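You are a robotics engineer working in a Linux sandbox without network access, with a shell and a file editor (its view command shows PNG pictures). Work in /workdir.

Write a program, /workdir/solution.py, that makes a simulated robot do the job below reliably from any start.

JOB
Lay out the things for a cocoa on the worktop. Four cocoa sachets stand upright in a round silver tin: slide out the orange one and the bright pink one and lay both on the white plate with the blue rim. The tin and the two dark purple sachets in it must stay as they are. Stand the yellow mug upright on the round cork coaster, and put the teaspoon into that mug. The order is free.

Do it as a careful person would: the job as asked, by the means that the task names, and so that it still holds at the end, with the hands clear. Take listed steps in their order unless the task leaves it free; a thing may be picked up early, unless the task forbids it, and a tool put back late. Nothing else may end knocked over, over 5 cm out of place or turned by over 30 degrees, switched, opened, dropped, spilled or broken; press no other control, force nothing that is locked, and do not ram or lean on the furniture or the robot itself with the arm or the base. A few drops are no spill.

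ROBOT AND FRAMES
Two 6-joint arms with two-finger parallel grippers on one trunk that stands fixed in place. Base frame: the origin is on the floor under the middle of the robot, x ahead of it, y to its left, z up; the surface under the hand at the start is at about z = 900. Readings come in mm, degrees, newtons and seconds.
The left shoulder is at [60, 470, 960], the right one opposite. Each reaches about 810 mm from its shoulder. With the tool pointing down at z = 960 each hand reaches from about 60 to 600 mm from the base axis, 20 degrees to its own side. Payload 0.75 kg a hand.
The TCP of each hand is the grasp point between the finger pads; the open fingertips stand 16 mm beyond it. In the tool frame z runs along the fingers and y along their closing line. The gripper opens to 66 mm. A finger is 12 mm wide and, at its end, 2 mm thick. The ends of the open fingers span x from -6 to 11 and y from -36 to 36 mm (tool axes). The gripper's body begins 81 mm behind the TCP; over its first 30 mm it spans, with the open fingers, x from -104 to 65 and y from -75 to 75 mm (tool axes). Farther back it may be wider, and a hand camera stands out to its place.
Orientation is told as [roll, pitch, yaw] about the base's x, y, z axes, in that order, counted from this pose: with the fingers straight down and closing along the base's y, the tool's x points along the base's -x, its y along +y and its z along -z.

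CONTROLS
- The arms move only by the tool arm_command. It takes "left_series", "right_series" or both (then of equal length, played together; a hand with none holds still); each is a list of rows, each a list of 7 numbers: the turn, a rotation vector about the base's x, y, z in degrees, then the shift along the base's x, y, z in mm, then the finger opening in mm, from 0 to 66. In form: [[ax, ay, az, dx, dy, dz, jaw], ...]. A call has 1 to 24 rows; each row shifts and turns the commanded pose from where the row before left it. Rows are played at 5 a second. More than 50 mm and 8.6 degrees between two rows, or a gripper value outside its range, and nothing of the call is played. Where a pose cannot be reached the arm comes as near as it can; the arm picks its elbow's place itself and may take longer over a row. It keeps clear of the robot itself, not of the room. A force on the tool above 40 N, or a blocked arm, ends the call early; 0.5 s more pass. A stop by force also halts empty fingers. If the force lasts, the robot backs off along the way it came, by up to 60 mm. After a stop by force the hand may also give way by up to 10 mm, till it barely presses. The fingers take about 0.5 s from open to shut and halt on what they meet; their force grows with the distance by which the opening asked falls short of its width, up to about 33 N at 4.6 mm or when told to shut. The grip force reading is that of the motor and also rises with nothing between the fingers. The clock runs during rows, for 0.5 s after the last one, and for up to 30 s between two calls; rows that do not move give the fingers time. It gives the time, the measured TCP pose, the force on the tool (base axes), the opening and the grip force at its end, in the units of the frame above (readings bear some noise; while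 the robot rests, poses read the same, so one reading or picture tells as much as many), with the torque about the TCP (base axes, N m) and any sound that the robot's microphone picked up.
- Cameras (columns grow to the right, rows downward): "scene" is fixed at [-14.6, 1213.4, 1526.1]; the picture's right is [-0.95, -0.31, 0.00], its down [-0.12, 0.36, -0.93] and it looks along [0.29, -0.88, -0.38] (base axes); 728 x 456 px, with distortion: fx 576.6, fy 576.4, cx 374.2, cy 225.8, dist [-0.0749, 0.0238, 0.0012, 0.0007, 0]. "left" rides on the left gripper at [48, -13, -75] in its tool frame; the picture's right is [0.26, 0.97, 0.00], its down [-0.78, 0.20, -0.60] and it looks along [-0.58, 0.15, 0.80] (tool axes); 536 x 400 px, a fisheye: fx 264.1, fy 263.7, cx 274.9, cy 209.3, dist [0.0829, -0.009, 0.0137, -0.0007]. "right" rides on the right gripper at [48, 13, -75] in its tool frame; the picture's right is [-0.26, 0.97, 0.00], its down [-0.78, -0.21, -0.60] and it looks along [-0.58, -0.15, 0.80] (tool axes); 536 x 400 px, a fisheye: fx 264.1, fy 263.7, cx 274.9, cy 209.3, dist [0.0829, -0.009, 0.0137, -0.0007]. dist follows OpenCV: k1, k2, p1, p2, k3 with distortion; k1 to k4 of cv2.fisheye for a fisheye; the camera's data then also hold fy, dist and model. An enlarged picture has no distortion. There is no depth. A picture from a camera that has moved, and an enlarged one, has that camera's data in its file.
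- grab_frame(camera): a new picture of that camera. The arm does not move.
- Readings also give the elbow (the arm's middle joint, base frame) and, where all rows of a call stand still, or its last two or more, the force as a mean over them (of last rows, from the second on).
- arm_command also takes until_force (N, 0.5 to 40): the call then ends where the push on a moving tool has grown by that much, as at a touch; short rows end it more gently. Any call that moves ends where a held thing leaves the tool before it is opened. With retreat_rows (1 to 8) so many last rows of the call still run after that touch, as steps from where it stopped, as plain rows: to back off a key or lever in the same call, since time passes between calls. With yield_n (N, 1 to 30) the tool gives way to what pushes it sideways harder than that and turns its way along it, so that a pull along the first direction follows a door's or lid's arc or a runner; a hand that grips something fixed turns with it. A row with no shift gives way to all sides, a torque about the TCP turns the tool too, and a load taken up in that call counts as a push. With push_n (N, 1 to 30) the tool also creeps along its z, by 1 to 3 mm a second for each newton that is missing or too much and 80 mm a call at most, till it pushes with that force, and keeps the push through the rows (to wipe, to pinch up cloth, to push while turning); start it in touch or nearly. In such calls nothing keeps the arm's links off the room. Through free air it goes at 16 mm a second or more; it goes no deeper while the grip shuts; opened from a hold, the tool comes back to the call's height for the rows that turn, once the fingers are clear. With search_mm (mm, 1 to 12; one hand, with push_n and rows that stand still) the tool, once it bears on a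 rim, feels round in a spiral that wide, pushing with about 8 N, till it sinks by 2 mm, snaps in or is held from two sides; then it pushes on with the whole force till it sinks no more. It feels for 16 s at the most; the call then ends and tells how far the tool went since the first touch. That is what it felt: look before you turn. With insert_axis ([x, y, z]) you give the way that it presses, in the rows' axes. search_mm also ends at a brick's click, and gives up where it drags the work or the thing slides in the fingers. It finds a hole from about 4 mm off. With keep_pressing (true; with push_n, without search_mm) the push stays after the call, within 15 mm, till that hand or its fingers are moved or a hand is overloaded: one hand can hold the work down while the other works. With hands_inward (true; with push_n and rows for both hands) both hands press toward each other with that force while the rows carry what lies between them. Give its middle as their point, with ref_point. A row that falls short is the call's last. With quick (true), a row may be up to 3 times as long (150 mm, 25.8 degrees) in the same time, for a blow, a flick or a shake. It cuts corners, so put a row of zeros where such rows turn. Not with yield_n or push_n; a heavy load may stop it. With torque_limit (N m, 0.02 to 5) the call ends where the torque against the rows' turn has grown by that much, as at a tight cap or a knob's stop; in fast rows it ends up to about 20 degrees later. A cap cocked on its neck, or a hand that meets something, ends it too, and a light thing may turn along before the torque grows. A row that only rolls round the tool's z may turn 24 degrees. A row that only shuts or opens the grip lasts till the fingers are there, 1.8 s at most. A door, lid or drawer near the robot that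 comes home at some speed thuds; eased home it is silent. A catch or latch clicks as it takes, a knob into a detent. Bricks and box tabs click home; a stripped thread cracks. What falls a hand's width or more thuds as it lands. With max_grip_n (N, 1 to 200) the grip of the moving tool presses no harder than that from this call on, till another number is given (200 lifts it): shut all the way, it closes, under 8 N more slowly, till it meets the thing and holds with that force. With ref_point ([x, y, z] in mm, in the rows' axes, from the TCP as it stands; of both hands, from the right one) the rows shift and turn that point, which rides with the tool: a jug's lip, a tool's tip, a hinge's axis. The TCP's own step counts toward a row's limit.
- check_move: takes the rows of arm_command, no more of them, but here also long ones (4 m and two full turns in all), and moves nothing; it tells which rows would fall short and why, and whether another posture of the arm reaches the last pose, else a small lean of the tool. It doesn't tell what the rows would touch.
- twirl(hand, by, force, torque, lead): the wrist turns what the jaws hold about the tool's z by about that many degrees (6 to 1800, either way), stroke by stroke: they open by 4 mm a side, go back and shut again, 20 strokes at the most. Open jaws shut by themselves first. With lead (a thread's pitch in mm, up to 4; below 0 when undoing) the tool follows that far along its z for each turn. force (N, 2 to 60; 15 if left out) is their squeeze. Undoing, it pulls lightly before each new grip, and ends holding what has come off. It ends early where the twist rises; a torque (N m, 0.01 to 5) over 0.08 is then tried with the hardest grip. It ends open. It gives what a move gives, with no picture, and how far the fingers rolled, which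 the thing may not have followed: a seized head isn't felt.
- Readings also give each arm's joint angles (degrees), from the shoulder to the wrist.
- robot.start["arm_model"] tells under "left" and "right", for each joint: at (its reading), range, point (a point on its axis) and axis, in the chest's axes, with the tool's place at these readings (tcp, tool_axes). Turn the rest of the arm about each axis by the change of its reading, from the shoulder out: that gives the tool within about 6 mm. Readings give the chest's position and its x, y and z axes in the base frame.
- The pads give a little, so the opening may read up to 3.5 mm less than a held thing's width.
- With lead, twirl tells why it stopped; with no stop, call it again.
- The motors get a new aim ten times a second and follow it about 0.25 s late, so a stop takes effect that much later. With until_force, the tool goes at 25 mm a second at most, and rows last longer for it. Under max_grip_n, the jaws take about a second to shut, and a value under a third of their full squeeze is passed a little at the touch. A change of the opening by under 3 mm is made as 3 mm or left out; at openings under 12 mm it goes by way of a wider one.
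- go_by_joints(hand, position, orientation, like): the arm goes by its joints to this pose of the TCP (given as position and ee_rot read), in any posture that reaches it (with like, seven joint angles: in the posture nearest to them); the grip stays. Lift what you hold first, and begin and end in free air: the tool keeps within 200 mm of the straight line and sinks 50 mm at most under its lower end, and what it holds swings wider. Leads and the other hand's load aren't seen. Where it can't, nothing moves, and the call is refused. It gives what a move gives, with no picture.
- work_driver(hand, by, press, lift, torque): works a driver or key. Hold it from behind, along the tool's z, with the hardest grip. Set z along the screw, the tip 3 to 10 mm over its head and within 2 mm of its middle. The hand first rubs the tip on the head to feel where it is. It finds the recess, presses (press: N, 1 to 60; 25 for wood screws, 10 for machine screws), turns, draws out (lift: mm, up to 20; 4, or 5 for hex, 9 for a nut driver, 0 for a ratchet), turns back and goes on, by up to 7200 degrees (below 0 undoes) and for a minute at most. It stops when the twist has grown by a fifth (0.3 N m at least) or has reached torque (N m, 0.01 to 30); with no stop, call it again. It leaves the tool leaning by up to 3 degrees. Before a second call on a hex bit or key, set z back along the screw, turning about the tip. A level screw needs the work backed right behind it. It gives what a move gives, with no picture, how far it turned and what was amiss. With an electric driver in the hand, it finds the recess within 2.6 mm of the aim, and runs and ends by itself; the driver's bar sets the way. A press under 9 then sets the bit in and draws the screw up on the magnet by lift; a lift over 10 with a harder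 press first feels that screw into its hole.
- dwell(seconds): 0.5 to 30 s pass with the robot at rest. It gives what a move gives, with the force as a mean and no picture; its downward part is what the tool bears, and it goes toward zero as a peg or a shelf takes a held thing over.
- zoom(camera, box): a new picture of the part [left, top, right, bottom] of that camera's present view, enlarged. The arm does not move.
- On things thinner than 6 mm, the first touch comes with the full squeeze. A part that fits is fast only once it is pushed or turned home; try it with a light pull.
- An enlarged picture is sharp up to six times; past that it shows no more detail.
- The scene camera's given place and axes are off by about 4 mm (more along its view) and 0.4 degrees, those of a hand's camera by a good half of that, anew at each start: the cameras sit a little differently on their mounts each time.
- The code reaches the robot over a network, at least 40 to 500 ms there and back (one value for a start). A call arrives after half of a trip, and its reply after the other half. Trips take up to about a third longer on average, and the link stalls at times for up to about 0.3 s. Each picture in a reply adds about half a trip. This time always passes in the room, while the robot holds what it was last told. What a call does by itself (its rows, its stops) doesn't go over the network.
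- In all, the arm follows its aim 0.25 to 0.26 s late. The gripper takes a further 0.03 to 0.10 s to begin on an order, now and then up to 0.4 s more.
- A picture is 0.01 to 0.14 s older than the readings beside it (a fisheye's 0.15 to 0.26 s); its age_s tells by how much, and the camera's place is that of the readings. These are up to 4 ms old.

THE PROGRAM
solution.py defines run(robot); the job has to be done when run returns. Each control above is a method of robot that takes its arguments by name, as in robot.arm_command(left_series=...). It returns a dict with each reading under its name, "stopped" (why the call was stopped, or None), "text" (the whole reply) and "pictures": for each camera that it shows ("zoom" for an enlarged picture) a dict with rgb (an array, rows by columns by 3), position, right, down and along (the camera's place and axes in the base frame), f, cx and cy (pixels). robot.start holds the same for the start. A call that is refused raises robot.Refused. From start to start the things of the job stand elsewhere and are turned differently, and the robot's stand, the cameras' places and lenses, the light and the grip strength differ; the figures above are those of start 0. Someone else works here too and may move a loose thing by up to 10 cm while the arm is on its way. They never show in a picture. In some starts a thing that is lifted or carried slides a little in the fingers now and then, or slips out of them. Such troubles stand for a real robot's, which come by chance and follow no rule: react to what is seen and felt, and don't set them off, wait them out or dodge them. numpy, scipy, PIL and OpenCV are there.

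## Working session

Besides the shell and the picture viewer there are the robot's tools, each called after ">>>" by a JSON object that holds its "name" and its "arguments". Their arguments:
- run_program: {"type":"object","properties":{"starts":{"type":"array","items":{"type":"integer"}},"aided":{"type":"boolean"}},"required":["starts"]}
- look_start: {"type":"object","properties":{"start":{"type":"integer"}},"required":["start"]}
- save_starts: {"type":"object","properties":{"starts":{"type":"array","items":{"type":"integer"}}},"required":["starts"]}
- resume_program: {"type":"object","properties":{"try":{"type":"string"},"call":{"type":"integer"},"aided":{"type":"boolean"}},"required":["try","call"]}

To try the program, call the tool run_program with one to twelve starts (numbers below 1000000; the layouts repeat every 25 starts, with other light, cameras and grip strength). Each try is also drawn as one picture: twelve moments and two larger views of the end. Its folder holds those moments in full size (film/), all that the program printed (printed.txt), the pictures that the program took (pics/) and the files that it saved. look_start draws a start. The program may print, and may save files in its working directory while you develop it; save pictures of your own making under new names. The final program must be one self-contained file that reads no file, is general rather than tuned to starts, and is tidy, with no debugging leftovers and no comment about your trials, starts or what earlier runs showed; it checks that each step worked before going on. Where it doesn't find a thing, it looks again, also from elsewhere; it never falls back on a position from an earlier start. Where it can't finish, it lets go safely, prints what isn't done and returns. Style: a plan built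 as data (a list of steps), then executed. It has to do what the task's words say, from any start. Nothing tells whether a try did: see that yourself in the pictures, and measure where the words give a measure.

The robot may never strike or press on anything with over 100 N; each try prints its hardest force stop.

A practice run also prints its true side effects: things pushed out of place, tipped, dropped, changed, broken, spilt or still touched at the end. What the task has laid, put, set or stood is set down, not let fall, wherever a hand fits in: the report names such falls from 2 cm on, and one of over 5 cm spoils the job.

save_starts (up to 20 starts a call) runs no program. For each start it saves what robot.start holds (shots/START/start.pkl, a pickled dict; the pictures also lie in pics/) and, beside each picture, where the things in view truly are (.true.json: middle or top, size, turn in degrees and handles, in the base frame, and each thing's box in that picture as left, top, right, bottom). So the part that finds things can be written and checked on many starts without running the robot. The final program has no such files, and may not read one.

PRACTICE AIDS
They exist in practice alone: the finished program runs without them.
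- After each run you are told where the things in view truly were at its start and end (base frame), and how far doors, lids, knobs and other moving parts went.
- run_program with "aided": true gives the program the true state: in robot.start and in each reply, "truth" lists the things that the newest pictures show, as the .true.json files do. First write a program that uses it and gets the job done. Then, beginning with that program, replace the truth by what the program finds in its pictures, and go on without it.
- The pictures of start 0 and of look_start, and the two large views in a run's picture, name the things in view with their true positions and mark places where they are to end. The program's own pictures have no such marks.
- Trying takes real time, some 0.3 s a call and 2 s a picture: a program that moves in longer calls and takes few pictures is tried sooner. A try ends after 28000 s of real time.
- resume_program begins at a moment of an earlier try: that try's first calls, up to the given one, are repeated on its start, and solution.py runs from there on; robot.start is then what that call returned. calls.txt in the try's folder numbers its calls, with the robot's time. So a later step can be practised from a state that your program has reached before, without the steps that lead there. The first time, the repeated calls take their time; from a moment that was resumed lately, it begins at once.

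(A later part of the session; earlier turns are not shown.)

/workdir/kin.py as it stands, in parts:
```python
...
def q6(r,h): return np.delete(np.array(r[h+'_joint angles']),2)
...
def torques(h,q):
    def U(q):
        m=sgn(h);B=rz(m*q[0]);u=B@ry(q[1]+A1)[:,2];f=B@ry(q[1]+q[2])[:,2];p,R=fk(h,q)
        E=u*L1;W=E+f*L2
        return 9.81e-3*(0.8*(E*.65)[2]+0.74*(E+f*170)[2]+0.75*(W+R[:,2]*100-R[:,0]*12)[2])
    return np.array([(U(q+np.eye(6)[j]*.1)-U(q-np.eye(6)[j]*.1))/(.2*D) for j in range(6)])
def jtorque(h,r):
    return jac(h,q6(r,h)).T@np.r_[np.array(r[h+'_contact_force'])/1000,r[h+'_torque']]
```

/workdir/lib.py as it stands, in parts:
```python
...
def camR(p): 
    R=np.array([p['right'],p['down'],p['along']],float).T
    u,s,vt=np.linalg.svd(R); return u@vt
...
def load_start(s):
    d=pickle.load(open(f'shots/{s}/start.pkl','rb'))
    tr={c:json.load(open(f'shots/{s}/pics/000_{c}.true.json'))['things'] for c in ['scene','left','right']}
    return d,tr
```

View /workdir/v/a.png

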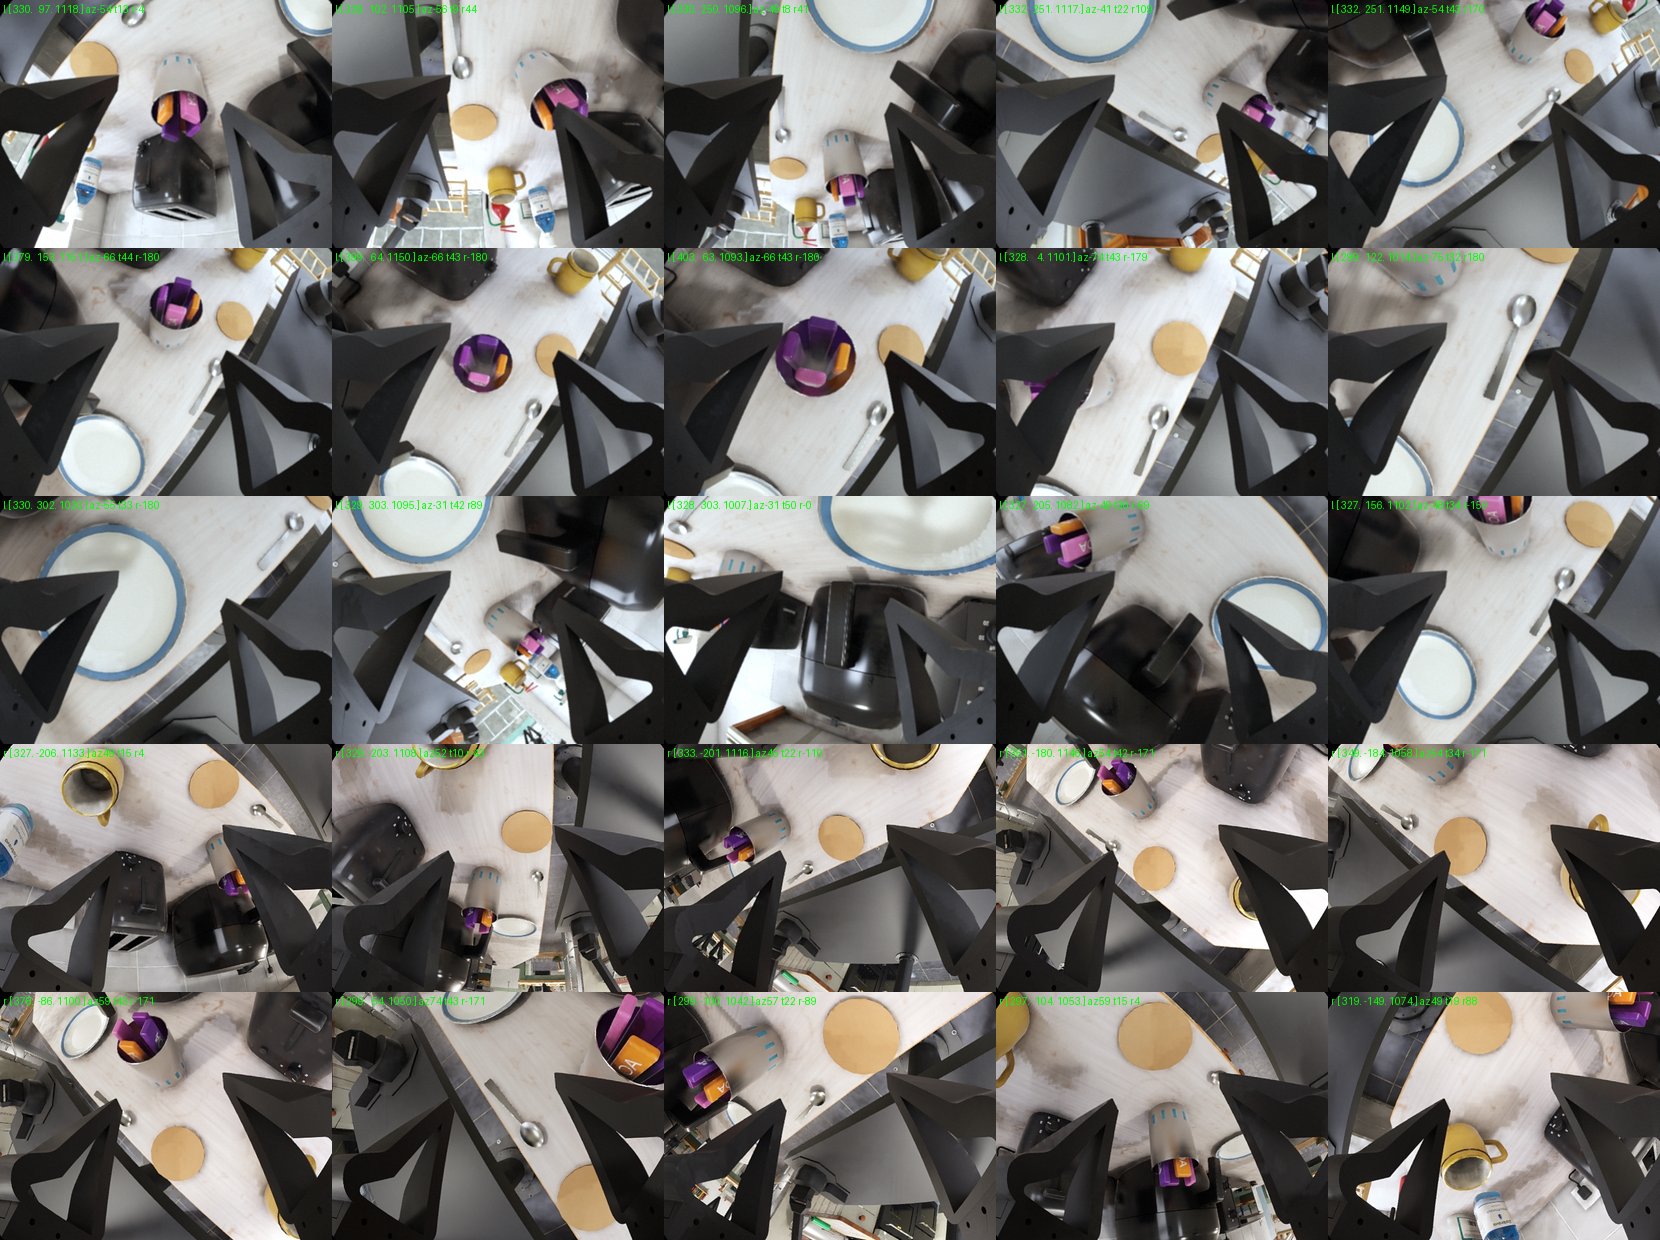

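```bash
cd /workdir && cat > t12.py <<'E'
from kin import *
import pickle
np.set_printoptions(precision=2,suppress=True,linewidth=200)
for run in ('004_start3','005_start4'):
  L=pickle.load(open(f'runs/{run}/log.pkl','rb'))
  for h in ('left','right'):
    E=[];T=[];G=[]
    for e in L:
        if e[0]=='move' and e[1]==h and 'out of reach' not in e[2]['text']:
            r=e[2];p=np.array(r[h+'_position']);R=Rot.from_euler('xyz',r[h+'_ee_rot'],degrees=True).as_matrix()@np.diag([-1.,1,-1])
            q=q6(r,h);E.append(q-e[3]);T.append(jtorque(h,r));G.append(torques(h,q))
    E,T,G=map(np.array,(E,T,G));print(run,h,len(E))
    for j in range(6):
        A=np.c_[T[:,j],np.ones(len(E))];ok=np.abs(E[:,j])<3
        c=np.linalg.lstsq(A[ok],E[ok,j],rcond=None)[0];print('  j',j,'deg/Nm,off',c,'res',np.median(np.abs(A@c-E[:,j])).round(2),'e range',np.percentile(E[:,j],[5,25,50,75,95]))
print(r['text'])
E
python3 t12.py
```

```text
004_start3 left 34
  j 0 deg/Nm,off [0.11 0.15] res 0.25 e range [-0.95  0.29  0.39  0.39  0.63]
  j 1 deg/Nm,off [0.04 0.11] res 0.24 e range [-0.93 -0.12 -0.06  0.08  1.41]
  j 2 deg/Nm,off [ 0.08 -0.71] res 0.13 e range [-1.31 -1.06 -0.77 -0.43 -0.06]
  j 3 deg/Nm,off [-0.55 -1.76] res 0.79 e range [-2.82 -2.6  -2.39 -1.67  1.72]
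  j 4 deg/Nm,off [0.   1.51] res 0.26 e range [0.39 1.4  1.61 1.9  2.37]
  j 5 deg/Nm,off [-3.87  1.78] res 0.81 e range [-1.48  1.46  2.44  2.64  2.93]
004_start3 right 12
  j 0 deg/Nm,off [ 0.23 -0.22] res 0.53 e range [-1.13 -0.68 -0.07  0.28  0.56]
  j 1 deg/Nm,off [0.01 0.42] res 0.92 e range [-0.92 -0.52  0.3   1.33  1.98]
  j 2 deg/Nm,off [ 0.17 -0.79] res 0.37 e range [-1.95 -1.65 -1.22 -0.12  0.45]
  j 3 deg/Nm,off [ 0.65 -0.38] res 1.7 e range [-2.45 -1.98 -0.2   1.23  1.44]
  j 4 deg/Nm,off [-0.06  1.84] res 0.73 e range [0.48 1.29 2.33 2.51 3.15]
  j 5 deg/Nm,off [-10.55   0.21] res 1.15 e range [-1.54 -0.93 -0.12  1.56  2.28]
005_start4 left 7
  j 0 deg/Nm,off [0.05 0.14] res 0.04 e range [0.04 0.17 0.17 0.17 0.17]
  j 1 deg/Nm,off [-0.    0.07] res 0.05 e range [-0.09  0.02  0.12  0.12  0.19]
  j 2 deg/Nm,off [0.07 0.15] res 0.04 e range [0.07 0.14 0.14 0.14 0.32]
  j 3 deg/Nm,off [ 0.42 -0.13] res 0.19 e range [-0.45 -0.35 -0.08  0.    0.12]
  j 4 deg/Nm,off [0.16 0.1 ] res 0.03 e range [0.13 0.13 0.13 0.23 0.32]
  j 5 deg/Nm,off [6.28 0.2 ] res 0.2 e range [-0.23 -0.04  0.21  0.31  0.48]
005_start4 right 5
  j 0 deg/Nm,off [0.14 0.11] res 0.1 e range [0.02 0.02 0.02 0.02 0.36]
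  j 1 deg/Nm,off [0.22 0.89] res 0.17 e range [0.28 0.52 0.52 0.52 1.41]
  j 2 deg/Nm,off [0.02 0.38] res 0.09 e range [0.03 0.32 0.32 0.42 0.66]
  j 3 deg/Nm,off [ 0.63 -0.1 ] res 0.1 e range [-0.31 -0.1  -0.1   0.    0.08]
  j 4 deg/Nm,off [ 0.01 -0.08] res 0.12 e range [-0.38 -0.14 -0.04  0.06  0.13]
  j 5 deg/Nm,off [-2.16  0.05] res 0.08 e range [-0.08 -0.08  0.22  0.22  0.28]
time: 15.8
left_position: [281.7, 399.1, 1125.0]
left_ee_rot: [0.3, -8.4, 0.2]
left_contact_force: [4.9, -1.9, 3.2]
left_mean force: [5.2, -2.96, 2.84]
left_torque: [0.03, 0.18, 0.02]
left_opening: 66.0
left_gripper_force: 0.1
left_joint angles: [20.6, -27.6, 0.0, 104.3, -3.3, 95.6, 20.2]
left_elbow: [-20.8, 500.0, 1252.9]
right_position: [331.6, -246.8, 1089.7]
right_ee_rot: [0.0, -18.2, 45.1]
right_contact_force: [10.0, 8.1, 6.1]
right_mean force: [8.94, 8.05, 5.75]
right_torque: [-0.32, 0.21, 0.06]
right_opening: 66.0
right_gripper_force: 0.0
right_joint angles: [38.2, -13.1, 0.0, 100.4, 2.2, 74.6, -7.2]
right_elbow: [52.0, -476.1, 1266.0]
right joints allow a turn about the tool's z of: [180.0, -160.0]
chest position: [0.1, -0.0, 960.0]
chest axes: [[1.0, 0.0, 0.0], [0.0, 1.0, 0.0], [0.0, 0.0, 1.0]]
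```

```bash
cd /workdir && cat > t13.py <<'E'
from kin import *
from lib import *
np.set_printoptions(precision=2,suppress=True,linewidth=200)
def rel(r,h,P):
    p=np.array(r[h+'_position']);R=Rot.from_euler('xyz',r[h+'_ee_rot'],degrees=True).as_matrix()@np.diag([-1.,1,-1])
    return (P['position']-p)@R,R.T@camR(P)
for h in ('left','right'):
    A=[rel(d,h,d['pictures'][h]) for d in (load_start(s)[0] for s in range(25))]
    print(h,np.mean([a[0] for a in A],0),np.std([a[0] for a in A],0));np.set_printoptions(precision=4);print(np.mean([a[1] for a in A],0).T,np.std([a[1] for a in A],0).max());np.set_printoptions(precision=2)
    print([(load_start(s)[0]['pictures'][h]['f'],load_start(s)[0]['pictures'][h]['cx']) for s in range(0,25,6)])
for run in ('004_start3','005_start4'):
  for e in pickle.load(open(f'runs/{run}/log.pkl','rb')):
    if e[0]=='grab': print(e[1],rel(e[3],e[1],e[2]['pictures'][e[1]])[0],end=' | ')
print(e[2]['text'] if e[0]=='grab' else '',e[2].keys())
E
python3 t13.py
```

```text
left [ 47.73 -12.45 -74.48] [0.76 0.82 0.17]
[[ 0.256   0.9667  0.0001]
 [-0.7758  0.2056 -0.5966]
 [-0.5767  0.1527  0.8026]] 0.0011061758866532049
[(264.1, 274.9), (264.1, 274.9), (264.1, 274.9), (264.1, 274.9), (264.1, 274.9)]
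right [ 47.66  12.57 -75.58] [0.1  0.15 0.15]
[[-0.2558  0.9667  0.0001]
 [-0.7759 -0.2052 -0.5966]
 [-0.5767 -0.1527  0.8025]] 0.0009584524452423319
[(264.1, 274.9), (264.1, 274.9), (264.1, 274.9), (264.1, 274.9), (264.1, 274.9)]
left [ 48.6  -12.22 -74.8 ] | left [ 48.66 -12.99 -74.59] | left [ 48.79 -12.74 -74.6 ] | left [ 48.14 -13.65 -74.96] | left [ 46.65 -13.14 -75.15] | left [ 47.07 -13.07 -75.07] | left [ 46.71 -13.03 -75.34] | left [ 46.47 -12.93 -75.02] | left [ 46.86 -13.35 -75.11] | left [ 46.86 -12.62 -75.36] | left [ 46.36 -12.86 -75.15] | left [ 48.41 -13.31 -74.85] | left [ 48.53 -12.09 -75.19] | left [ 47.32 -11.36 -75.19] | left [ 46.97 -12.87 -75.28] | right [ 47.81  12.76 -75.62] | right [ 47.42  12.79 -75.39] | right [ 47.55  12.37 -75.33] | right [ 47.73  12.6  -75.37] | right [ 47.73  12.63 -74.95] | right [ 48.16  12.89 -75.74] | right [ 48.14  12.46 -75.16] | right [ 47.82  12.14 -75.51] | right [ 47.65  12.57 -75.37] | right [ 47.7   12.88 -75.53] | right [ 48.01  12.65 -75.48] | left [ 46.66 -12.68 -74.07] | left [ 46.83 -12.44 -74.17] | left [ 46.55 -12.35 -73.97] | left [ 46.77 -12.5  -73.9 ] | left [ 46.93 -12.41 -74.23] | left [ 46.85 -12.17 -74.25] | left [ 46.7  -12.28 -74.29] | taken dict_keys(['stopped', 'text', 'taken', 'truth', 'pictures'])
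```

```bash
mkdir -p /workdir/src && cd /workdir/src && cat > a_core.py <<'E'
"""Lay out the things for a cocoa: two sachets on the plate, the mug on the coaster, the spoon in it.

The hand cameras find everything. Round things and the worktop's edge also serve as landmarks from
which the errors of the arms' readings are estimated. Poses are 4 x 4 matrices, in mm and degrees,
and most functions take whole arrays of them, so that many ways of doing a step can be compared.
"""
from collections import namedtuple
from functools import partial

import cv2
import numpy as np
from scipy import ndimage, optimize
from scipy.spatial.transform import Rotation

WORKTOP = 900.0
FREE_DEPTH = 268.0          # how far behind the worktop's front edge the hands may go
OPEN = 66.0
FINGERTIP = (2.0, 0.0, 16.0)

TIN_RADIUS, TIN_TOP, TIN_FLOOR = 40.0, WORKTOP + 115, WORKTOP + 4
MUG_RADIUS, MUG_HEIGHT, MUG_WALL, MUG_HANDLE = 39.0, 88.0, 5.0, 77.0
COASTER_HEIGHT = 5.0
PLATE_PROFILE = ((0, 55, 90, 96, 99), (8, 8, 20, 20, 0))    # heights over the distance from the middle
SACHET_WIDTH, SACHET_THICKNESS = 24.0, 10.0
SACHET_LENGTH = {"orange": 135.0, "pink": 141.0, "purple": 138.0}
SPOON_LENGTH = 134.0


class Trouble(Exception):
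    """A step cannot go on as planned."""


# ---------------------------------------------------------------------------------------- geometry

def shift(x=0.0, y=0.0, z=0.0):
    offset = np.stack(np.broadcast_arrays(x, y, z), -1)
    pose = np.zeros(offset.shape[:-1] + (4, 4)) + np.eye(4)
    pose[..., :3, 3] = offset
    return pose


def turn(axis, degrees):
    angle = np.radians(degrees)
    pose = np.zeros(np.shape(angle) + (4, 4)) + np.eye(4)
    i, j = (axis + 1) % 3, (axis + 2) % 3
    pose[..., i, i] = pose[..., j, j] = np.cos(angle)
    pose[..., j, i], pose[..., i, j] = np.sin(angle), -np.sin(angle)
    return pose


rx, ry, rz = (partial(turn, axis) for axis in range(3))
inverse = np.linalg.inv
length = partial(np.linalg.norm, axis=-1)


def nudge(step):
    """A pose from a shift and small turns, given as [x, y, z, about x, about y, about z]."""
    x, y, z, a, b, c = np.moveaxis(step, -1, 0)
    return shift(x, y, z) @ rz(c) @ ry(b) @ rx(a)


def pointing(heading, tilt, roll):
    """Fingers leaning by tilt from straight down toward heading; at roll 0 the camera is beneath."""
    return rz(heading) @ ry(180 - np.asarray(tilt)) @ rz(roll)


def origin(pose):
    return pose[..., :3, 3]


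def place(pose, points):
    return np.asarray(points) @ np.swapaxes(pose[..., :3, :3], -1, -2) + pose[..., None, :3, 3]


def unit(vector):
    return vector / (length(vector)[..., None] + 1e-9)


def angle_of(y, x):
    return np.degrees(np.arctan2(y, x))


def difference(start, end):
    """The turn and the shift, in base axes, that lead from one pose to another."""
    rotation = Rotation.from_matrix(end[:3, :3] @ start[:3, :3].T)
    return rotation.as_rotvec(degrees=True), origin(end) - origin(start)


def between(start, end, count):
    """Poses along the straight way from start to end, the last of them being end."""
    rotation, offset = difference(start, end)
    share = np.arange(1, count + 1)[:, None] / count
    poses = shift(*(origin(start) + share * offset).T)
    poses[:, :3, :3] = Rotation.from_rotvec(share * rotation, degrees=True).as_matrix() @ start[:3, :3]
    return poses


def combinations(*values):
    return [axis.ravel().astype(float) for axis in np.meshgrid(*values, indexing="ij")]


def lattice(xs, ys, zs):
    return np.stack(np.meshgrid(xs, ys, zs, indexing="ij"), -1).astype(float)


def circle(count):
    angle = np.arange(count) * 2 * np.pi / count
    return np.c_[np.cos(angle), np.sin(angle), np.zeros(count)]


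def ramp(value, zero, one):
    return np.clip((value - zero) / (one - zero), 0, 1)


def climb(score, spread, rounds=14, count=200):
    """The arguments near zero with the best score, by drawing samples about the best so far."""
    random = np.random.default_rng(0)
    spread = np.asarray(spread, float)
    mean, shape = np.zeros(len(spread)), np.eye(len(spread))
    for _ in range(rounds):
        samples = random.multivariate_normal(mean, shape, count)
        best = samples[np.argsort(-score(samples * spread))[:count // 8]]
        mean, shape = best.mean(0), 0.3 * shape + 0.7 * np.atleast_2d(np.cov(best.T))
    return mean * spread


# -------------------------------------------------------------------------------------------- arms

UPPER_ARM, FOREARM, HAND, ELBOW_CRANK = 305.85, 300.0, 199.75, 11.22
JOINTS_LOW = np.array([-120, -80, 20, -150, 14, -168.0])
JOINTS_HIGH = np.array([120, 62, 165, 150, 122, 168.0])
HAND_BODY = np.concatenate([part.reshape(-1, 3) for part in (
    lattice((-18, 18), np.linspace(-75, 75, 7), (-79, -110)),
    lattice((-108, -84, -60), (-22, 22), (-92, -132)),
    lattice((44, 66), (-23, 0, 23), (-69, -92)),
    lattice((-35, 35), (-30, 30), (-130, -165, -200)))])


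def finger_points(jaw, depths=(0, 6, 12, 19, 27, 36, 48, 61, 78)):
    """Points on the edges of both fingers at these distances from their tips: (finger, point, 3)."""
    side, depth, across, outer = combinations((-1, 1), depths, (-1, 1), (0, 1))
    widening = np.minimum(depth, 61)
    x = FINGERTIP[0] + across * (5.5 + 0.37 * widening)
    y = side * (jaw / 2 + 0.09 * widening + outer * (2.5 + 0.31 * widening))
    return np.c_[x, y, FINGERTIP[2] - depth].reshape(2, -1, 3)


class Arm:
    """One arm: its kinematics, the errors of its readings, and motion that allows for its friction."""

    ERROR_SPREAD = np.r_[1.5, 1.5, 1.5, 3, 3, 3, 4, 4, 4, 0.3, 0.3, 0.3, 0.25, 0.25, 0.25]

    def __init__(self, robot, name):
        self.robot, self.name = robot, name
        self.mirror = m = -1 if name == "left" else 1
        self.shoulder = shift(60, -470 * m, 960)
        self.mount = shift(47.6, 12.7 * m, -75)
        self.mount[:3, :3] = np.transpose(
            [[-0.2559 * m, 0.9667, 0], [-0.7758, -0.2054 * m, -0.5966], [-0.5767, -0.1527 * m, 0.8026]])
        self.error = np.zeros(15)       # joint offsets, the shoulder's place and lean, the camera's aim
        self.lag = np.c_[[0, 0.5, 0.3, 0, 0, 0], [0.08, 0.7, 0.35, 0.1, 0.2, 0.2]]     # sag, friction
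        self.lag_doubt = np.zeros((6, 2, 2)) + np.eye(2) * (0.4 * self.lag[:, 1, None, None]) ** 2
        self.way = np.zeros(6)
        self.load = np.zeros((0, 3))    # points of the thing in the hand, in the tool frame
        self.read(robot.start)
        self.aim, self.aim_known, self.jaw = self.joints, False, self.opening

    def read(self, reply):
        self.opening = reply[f"{self.name}_opening"]
        self.force = np.array(reply[f"{self.name}_contact_force"])
        self.joints = np.delete(np.array(reply[f"{self.name}_joint angles"], float), 2)
        pose = nudge(np.r_[reply[f"{self.name}_position"], reply[f"{self.name}_ee_rot"]]) @ ry(180)
        finer = self.solve(pose)
        if np.abs(finer - self.joints).max() < 0.6:
            self.joints = finer

    def links(self, joints):
        """Poses of the elbow, the wrist and the tool as the readings tell them."""
        q, m = np.moveaxis(joints, -1, 0), self.mirror
        elbow = self.shoulder @ rz(m * q[0]) @ ry(q[1] + ELBOW_CRANK) @ shift(z=UPPER_ARM)
        wrist = elbow @ ry(q[2] - ELBOW_CRANK) @ shift(z=FOREARM)
        return elbow, wrist, wrist @ rz(m * q[3]) @ ry(q[4]) @ rz(m * q[5]) @ shift(z=HAND)

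    def solve(self, pose):
        """Joint angles that read as this pose; not a number where it is out of reach."""
        local, m = inverse(self.shoulder) @ pose, self.mirror
        x, y, z = np.moveaxis(origin(local) - HAND * local[..., :3, 2], -1, 0)
        cosine = (x * x + y * y + z * z - UPPER_ARM ** 2 - FOREARM ** 2) / (2 * UPPER_ARM * FOREARM)
        bend = np.arccos(np.where(np.abs(cosine) < 1, cosine, np.nan))
        heading = angle_of(y, x)
        lean = angle_of(np.hypot(x, y), z) - angle_of(FOREARM * np.sin(bend), UPPER_ARM + FOREARM * cosine)
        w = ry(-lean - np.degrees(bend)) @ rz(-heading) @ local
        return np.stack([
            m * heading, lean - ELBOW_CRANK, np.degrees(bend) + ELBOW_CRANK,
            m * angle_of(w[..., 1, 2], w[..., 0, 2]),
            angle_of(np.hypot(w[..., 0, 2], w[..., 1, 2]), w[..., 2, 2]),
            m * angle_of(w[..., 2, 1], -w[..., 2, 0])], -1)

    def stand(self):
        return self.shoulder @ nudge(self.error[6:12]) @ inverse(self.shoulder)

    def tool_at(self, joints):
        """Where the tool truly is at these readings."""
        return self.stand() @ self.links(joints + self.error[:6])[2]

    def camera_at(self, joints):
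        return self.tool_at(joints) @ self.mount @ nudge(np.r_[0, 0, 0, self.error[12:]])

    def joints_for(self, pose):
        """The readings at which the tool truly has this pose."""
        return self.solve(inverse(self.stand()) @ pose) - self.error[:6]

    @property
    def pose(self):
        return self.tool_at(self.joints)

    def spare(self, joints):
        """Degrees left to the nearest joint limit."""
        return np.nan_to_num(np.minimum(joints - JOINTS_LOW, JOINTS_HIGH - joints), nan=-99).min(-1)

    def renew_aim(self):
        """Command the present pose outright, so that the rows that follow start from a known one."""
        pose = self.links(self.joints + [0, -0.7, -0.5, 0, 0, 0])[2]
        angles = Rotation.from_matrix((pose @ ry(180))[:3, :3]).as_euler("xyz", degrees=True)
        try:
            self.read(self.robot.go_by_joints(
                hand=self.name, position=origin(pose).tolist(), orientation=angles.tolist(),
                like=np.insert(self.joints, 2, 0).tolist()))
        except self.robot.Refused:
            return
        self.aim, self.aim_known, self.way = self.solve(pose), True, np.zeros(6)

    def rows_to(self, aim, jaw):
        start, end = self.links(self.aim)[2], self.links(aim)[2]
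        rotation, offset = difference(start, end)
        count = max(1, int(np.ceil(max(length(rotation) / 8.4, length(offset) / 48))))
        self.aim = aim
        return [[*(rotation / count).tolist(), *(offset / count).tolist(), float(jaw)]] * count

    def follow(self, path, jaw=None, rest=1, learn=True, **options):
        """Lead the readings through these joint angles. Tells whether the arm was stopped."""
        self.jaw = self.jaw if jaw is None else jaw
        rows, start, last = [], self.joints, self.joints
        for joints in path:
            moves = np.abs(joints - last) > 0.06
            self.way, last = np.where(moves, np.sign(joints - last), self.way), np.where(moves, joints, last)
            aim = joints - self.lag[:, 0] + self.lag[:, 1] * self.way
            rows += self.rows_to(np.where(moves, aim, self.aim), self.jaw)
        rows += [[0.0] * 6 + [float(self.jaw)]] * rest
        for first in range(0, len(rows), 24):
            reply = self.robot.arm_command(**{f"{self.name}_series": rows[first:first + 24]}, **options)
            self.read(reply)
            if reply["stopped"] or "out of reach" in reply["text"]:
                self.aim, self.aim_known, self.way = self.joints - self.lag[:, 0], False, np.zeros(6)
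                return True
        if learn and len(path):
            self.learn_lag(np.abs(self.joints - start))
        return False

    def learn_lag(self, travelled):
        """A Kalman filter per joint on: reading - aim = sag - friction * way."""
        self.lag_doubt[:, 0, 0] += 0.03 ** 2 + min(0.01 * travelled.max(), 0.25) ** 2
        basis = np.c_[np.ones(6), -self.way]
        gain = np.einsum("jab,jb->ja", self.lag_doubt, basis)
        spread = (gain * basis).sum(1) + 0.05 ** 2 + (self.way == 0) * self.lag[:, 1] ** 2
        surprise = self.joints - self.aim - (basis * self.lag).sum(1)
        self.lag += gain * (surprise / spread)[:, None]
        self.lag[:, 1] = np.clip(self.lag[:, 1], 0.02, 2)
        self.lag_doubt -= gain[:, :, None] * gain[:, None] / spread[:, None, None]

    def swing(self, goal, **options):
        """Move all joints evenly to the goal."""
        poses = self.links(np.linspace(self.joints, goal, 13))[2]
        size = max(max(length(rotation) / 7.5, length(offset) / 38)
                   for rotation, offset in map(difference, poses, poses[1:]))
        return self.follow(np.linspace(self.joints, goal, int(12 * size) + 2)[1:], **options)

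    def glide(self, *goals, step=20.0, **options):
        """Move the tool on straight lines through these poses, by at most step mm a row."""
        poses = [self.pose]
        for goal in goals:
            rotation, offset = difference(poses[-1], goal)
            poses.extend(between(poses[-1], goal, int(max(length(rotation) / 6, length(offset) / step)) + 1))
        path = self.joints_for(np.array(poses[1:]))
        if self.spare(path).min() < -6:
            raise Trouble(f"the {self.name} arm does not reach")
        return self.follow(path, **options)

    def settle(self, goal, tolerance=1.2, **options):
        """Correct what friction and load have left of the way to the goal."""
        for _ in range(3):
            if length(origin(goal) - origin(self.pose)) < tolerance or self.glide(goal, **options):
                return

    def grip(self, jaw, **options):
        self.follow([], jaw=jaw, rest=3, **options)
E
cd /workdir && cat > t14.py <<'E'
exec(open('src/a_core.py').read())
import pickle
class R: pass
for s in range(25):
    r=R();r.start=pickle.load(open(f'shots/{s}/start.pkl','rb'))
    for h in ('left','right'):
        a=Arm(r,h);q=np.delete(r.start[h+'_joint angles'],2)
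        c=a.camera_at(a.joints);P=r.start['pictures'][h]
        if s<4 or np.abs(a.joints-q).max()>.2: print(s,h,np.round(a.joints-q,2),np.round(origin(c)-P['position'],1),np.abs(c[:3,2]-P['along']).max().round(4),a.spare(a.joints).round())
for h,L in (('left',[(330,300,1120,-40,10,30),(340,300,1140,-60,43,170),(390,130,1150,-66,43,180),(280,420,1130,-20,15,0)]),('right',[(327,-206,1133,45,15,0),(390,-290,1140,45,43,-160),(375,-100,1140,60,43,-170)])):
    a=Arm(r,h)
    for v in L: print(h,v,a.solve(shift(*v[:3])@pointing(*v[3:])).round())
E
python3 t14.py
```

```text
0 left [ 0.03 -0.13  0.18 -0.05 -0.09 -0.  ] [ 0.2 -1.2  0.5] 0.0024 1.0
0 right [-0.02  0.01  0.02 -0.05 -0.05  0.05] [ 0.2  0.  -0.5] 0.0016 2.0
1 left [-0.05  0.04 -0.02  0.1  -0.02  0.05] [-0.  -0.7  0.6] 0.0013 11.0
1 right [-0.04  0.03  0.05 -0.    0.01  0.04] [ 0.   0.1 -0.4] 0.0009 5.0
2 left [ 0.01  0.03 -0.02 -0.06  0.   -0.07] [-0.5  0.7  0.4] 0.0005 3.0
2 right [ 0.01  0.05 -0.05 -0.05 -0.08  0.04] [ 0.1  0.4 -0.7] 0.0004 0.0
3 left [-0.04  0.01  0.05  0.01 -0.08 -0.04] [ 0.4 -0.9  0.5] 0.0006 1.0
3 right [-0.01 -0.05  0.11  0.01 -0.07 -0.  ] [ 0.1  0.2 -0.4] 0.0006 -4.0
20 right [-0.01 -0.14  0.21 -0.05 -0.11  0.06] [ 0.1 -0.1 -0.5] 0.0007 -1.0
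left (330, 300, 1120, -40, 10, 30) [ 31. -13.  93.   2.  90. -39.]
left (340, 300, 1140, -60, 43, 170) [ 14. -26. 111.  32.  67. 139.]
left (390, 130, 1150, -66, 43, 180) [ 38.  -2.  85.  22.  59. 147.]
left (280, 420, 1130, -20, 15, 0) [ 11. -33. 108.   2.  91.  -9.]
right (327, -206, 1133, 45, 15, 0) [45. -6. 84.  0. 87. -0.]
right (390, -290, 1140, 45, 43, -160) [ 20. -21. 106.  21.  56. 169.]
right (375, -100, 1140, 60, 43, -170) [ 46.  -1.  86.  12.  53. 172.]
```

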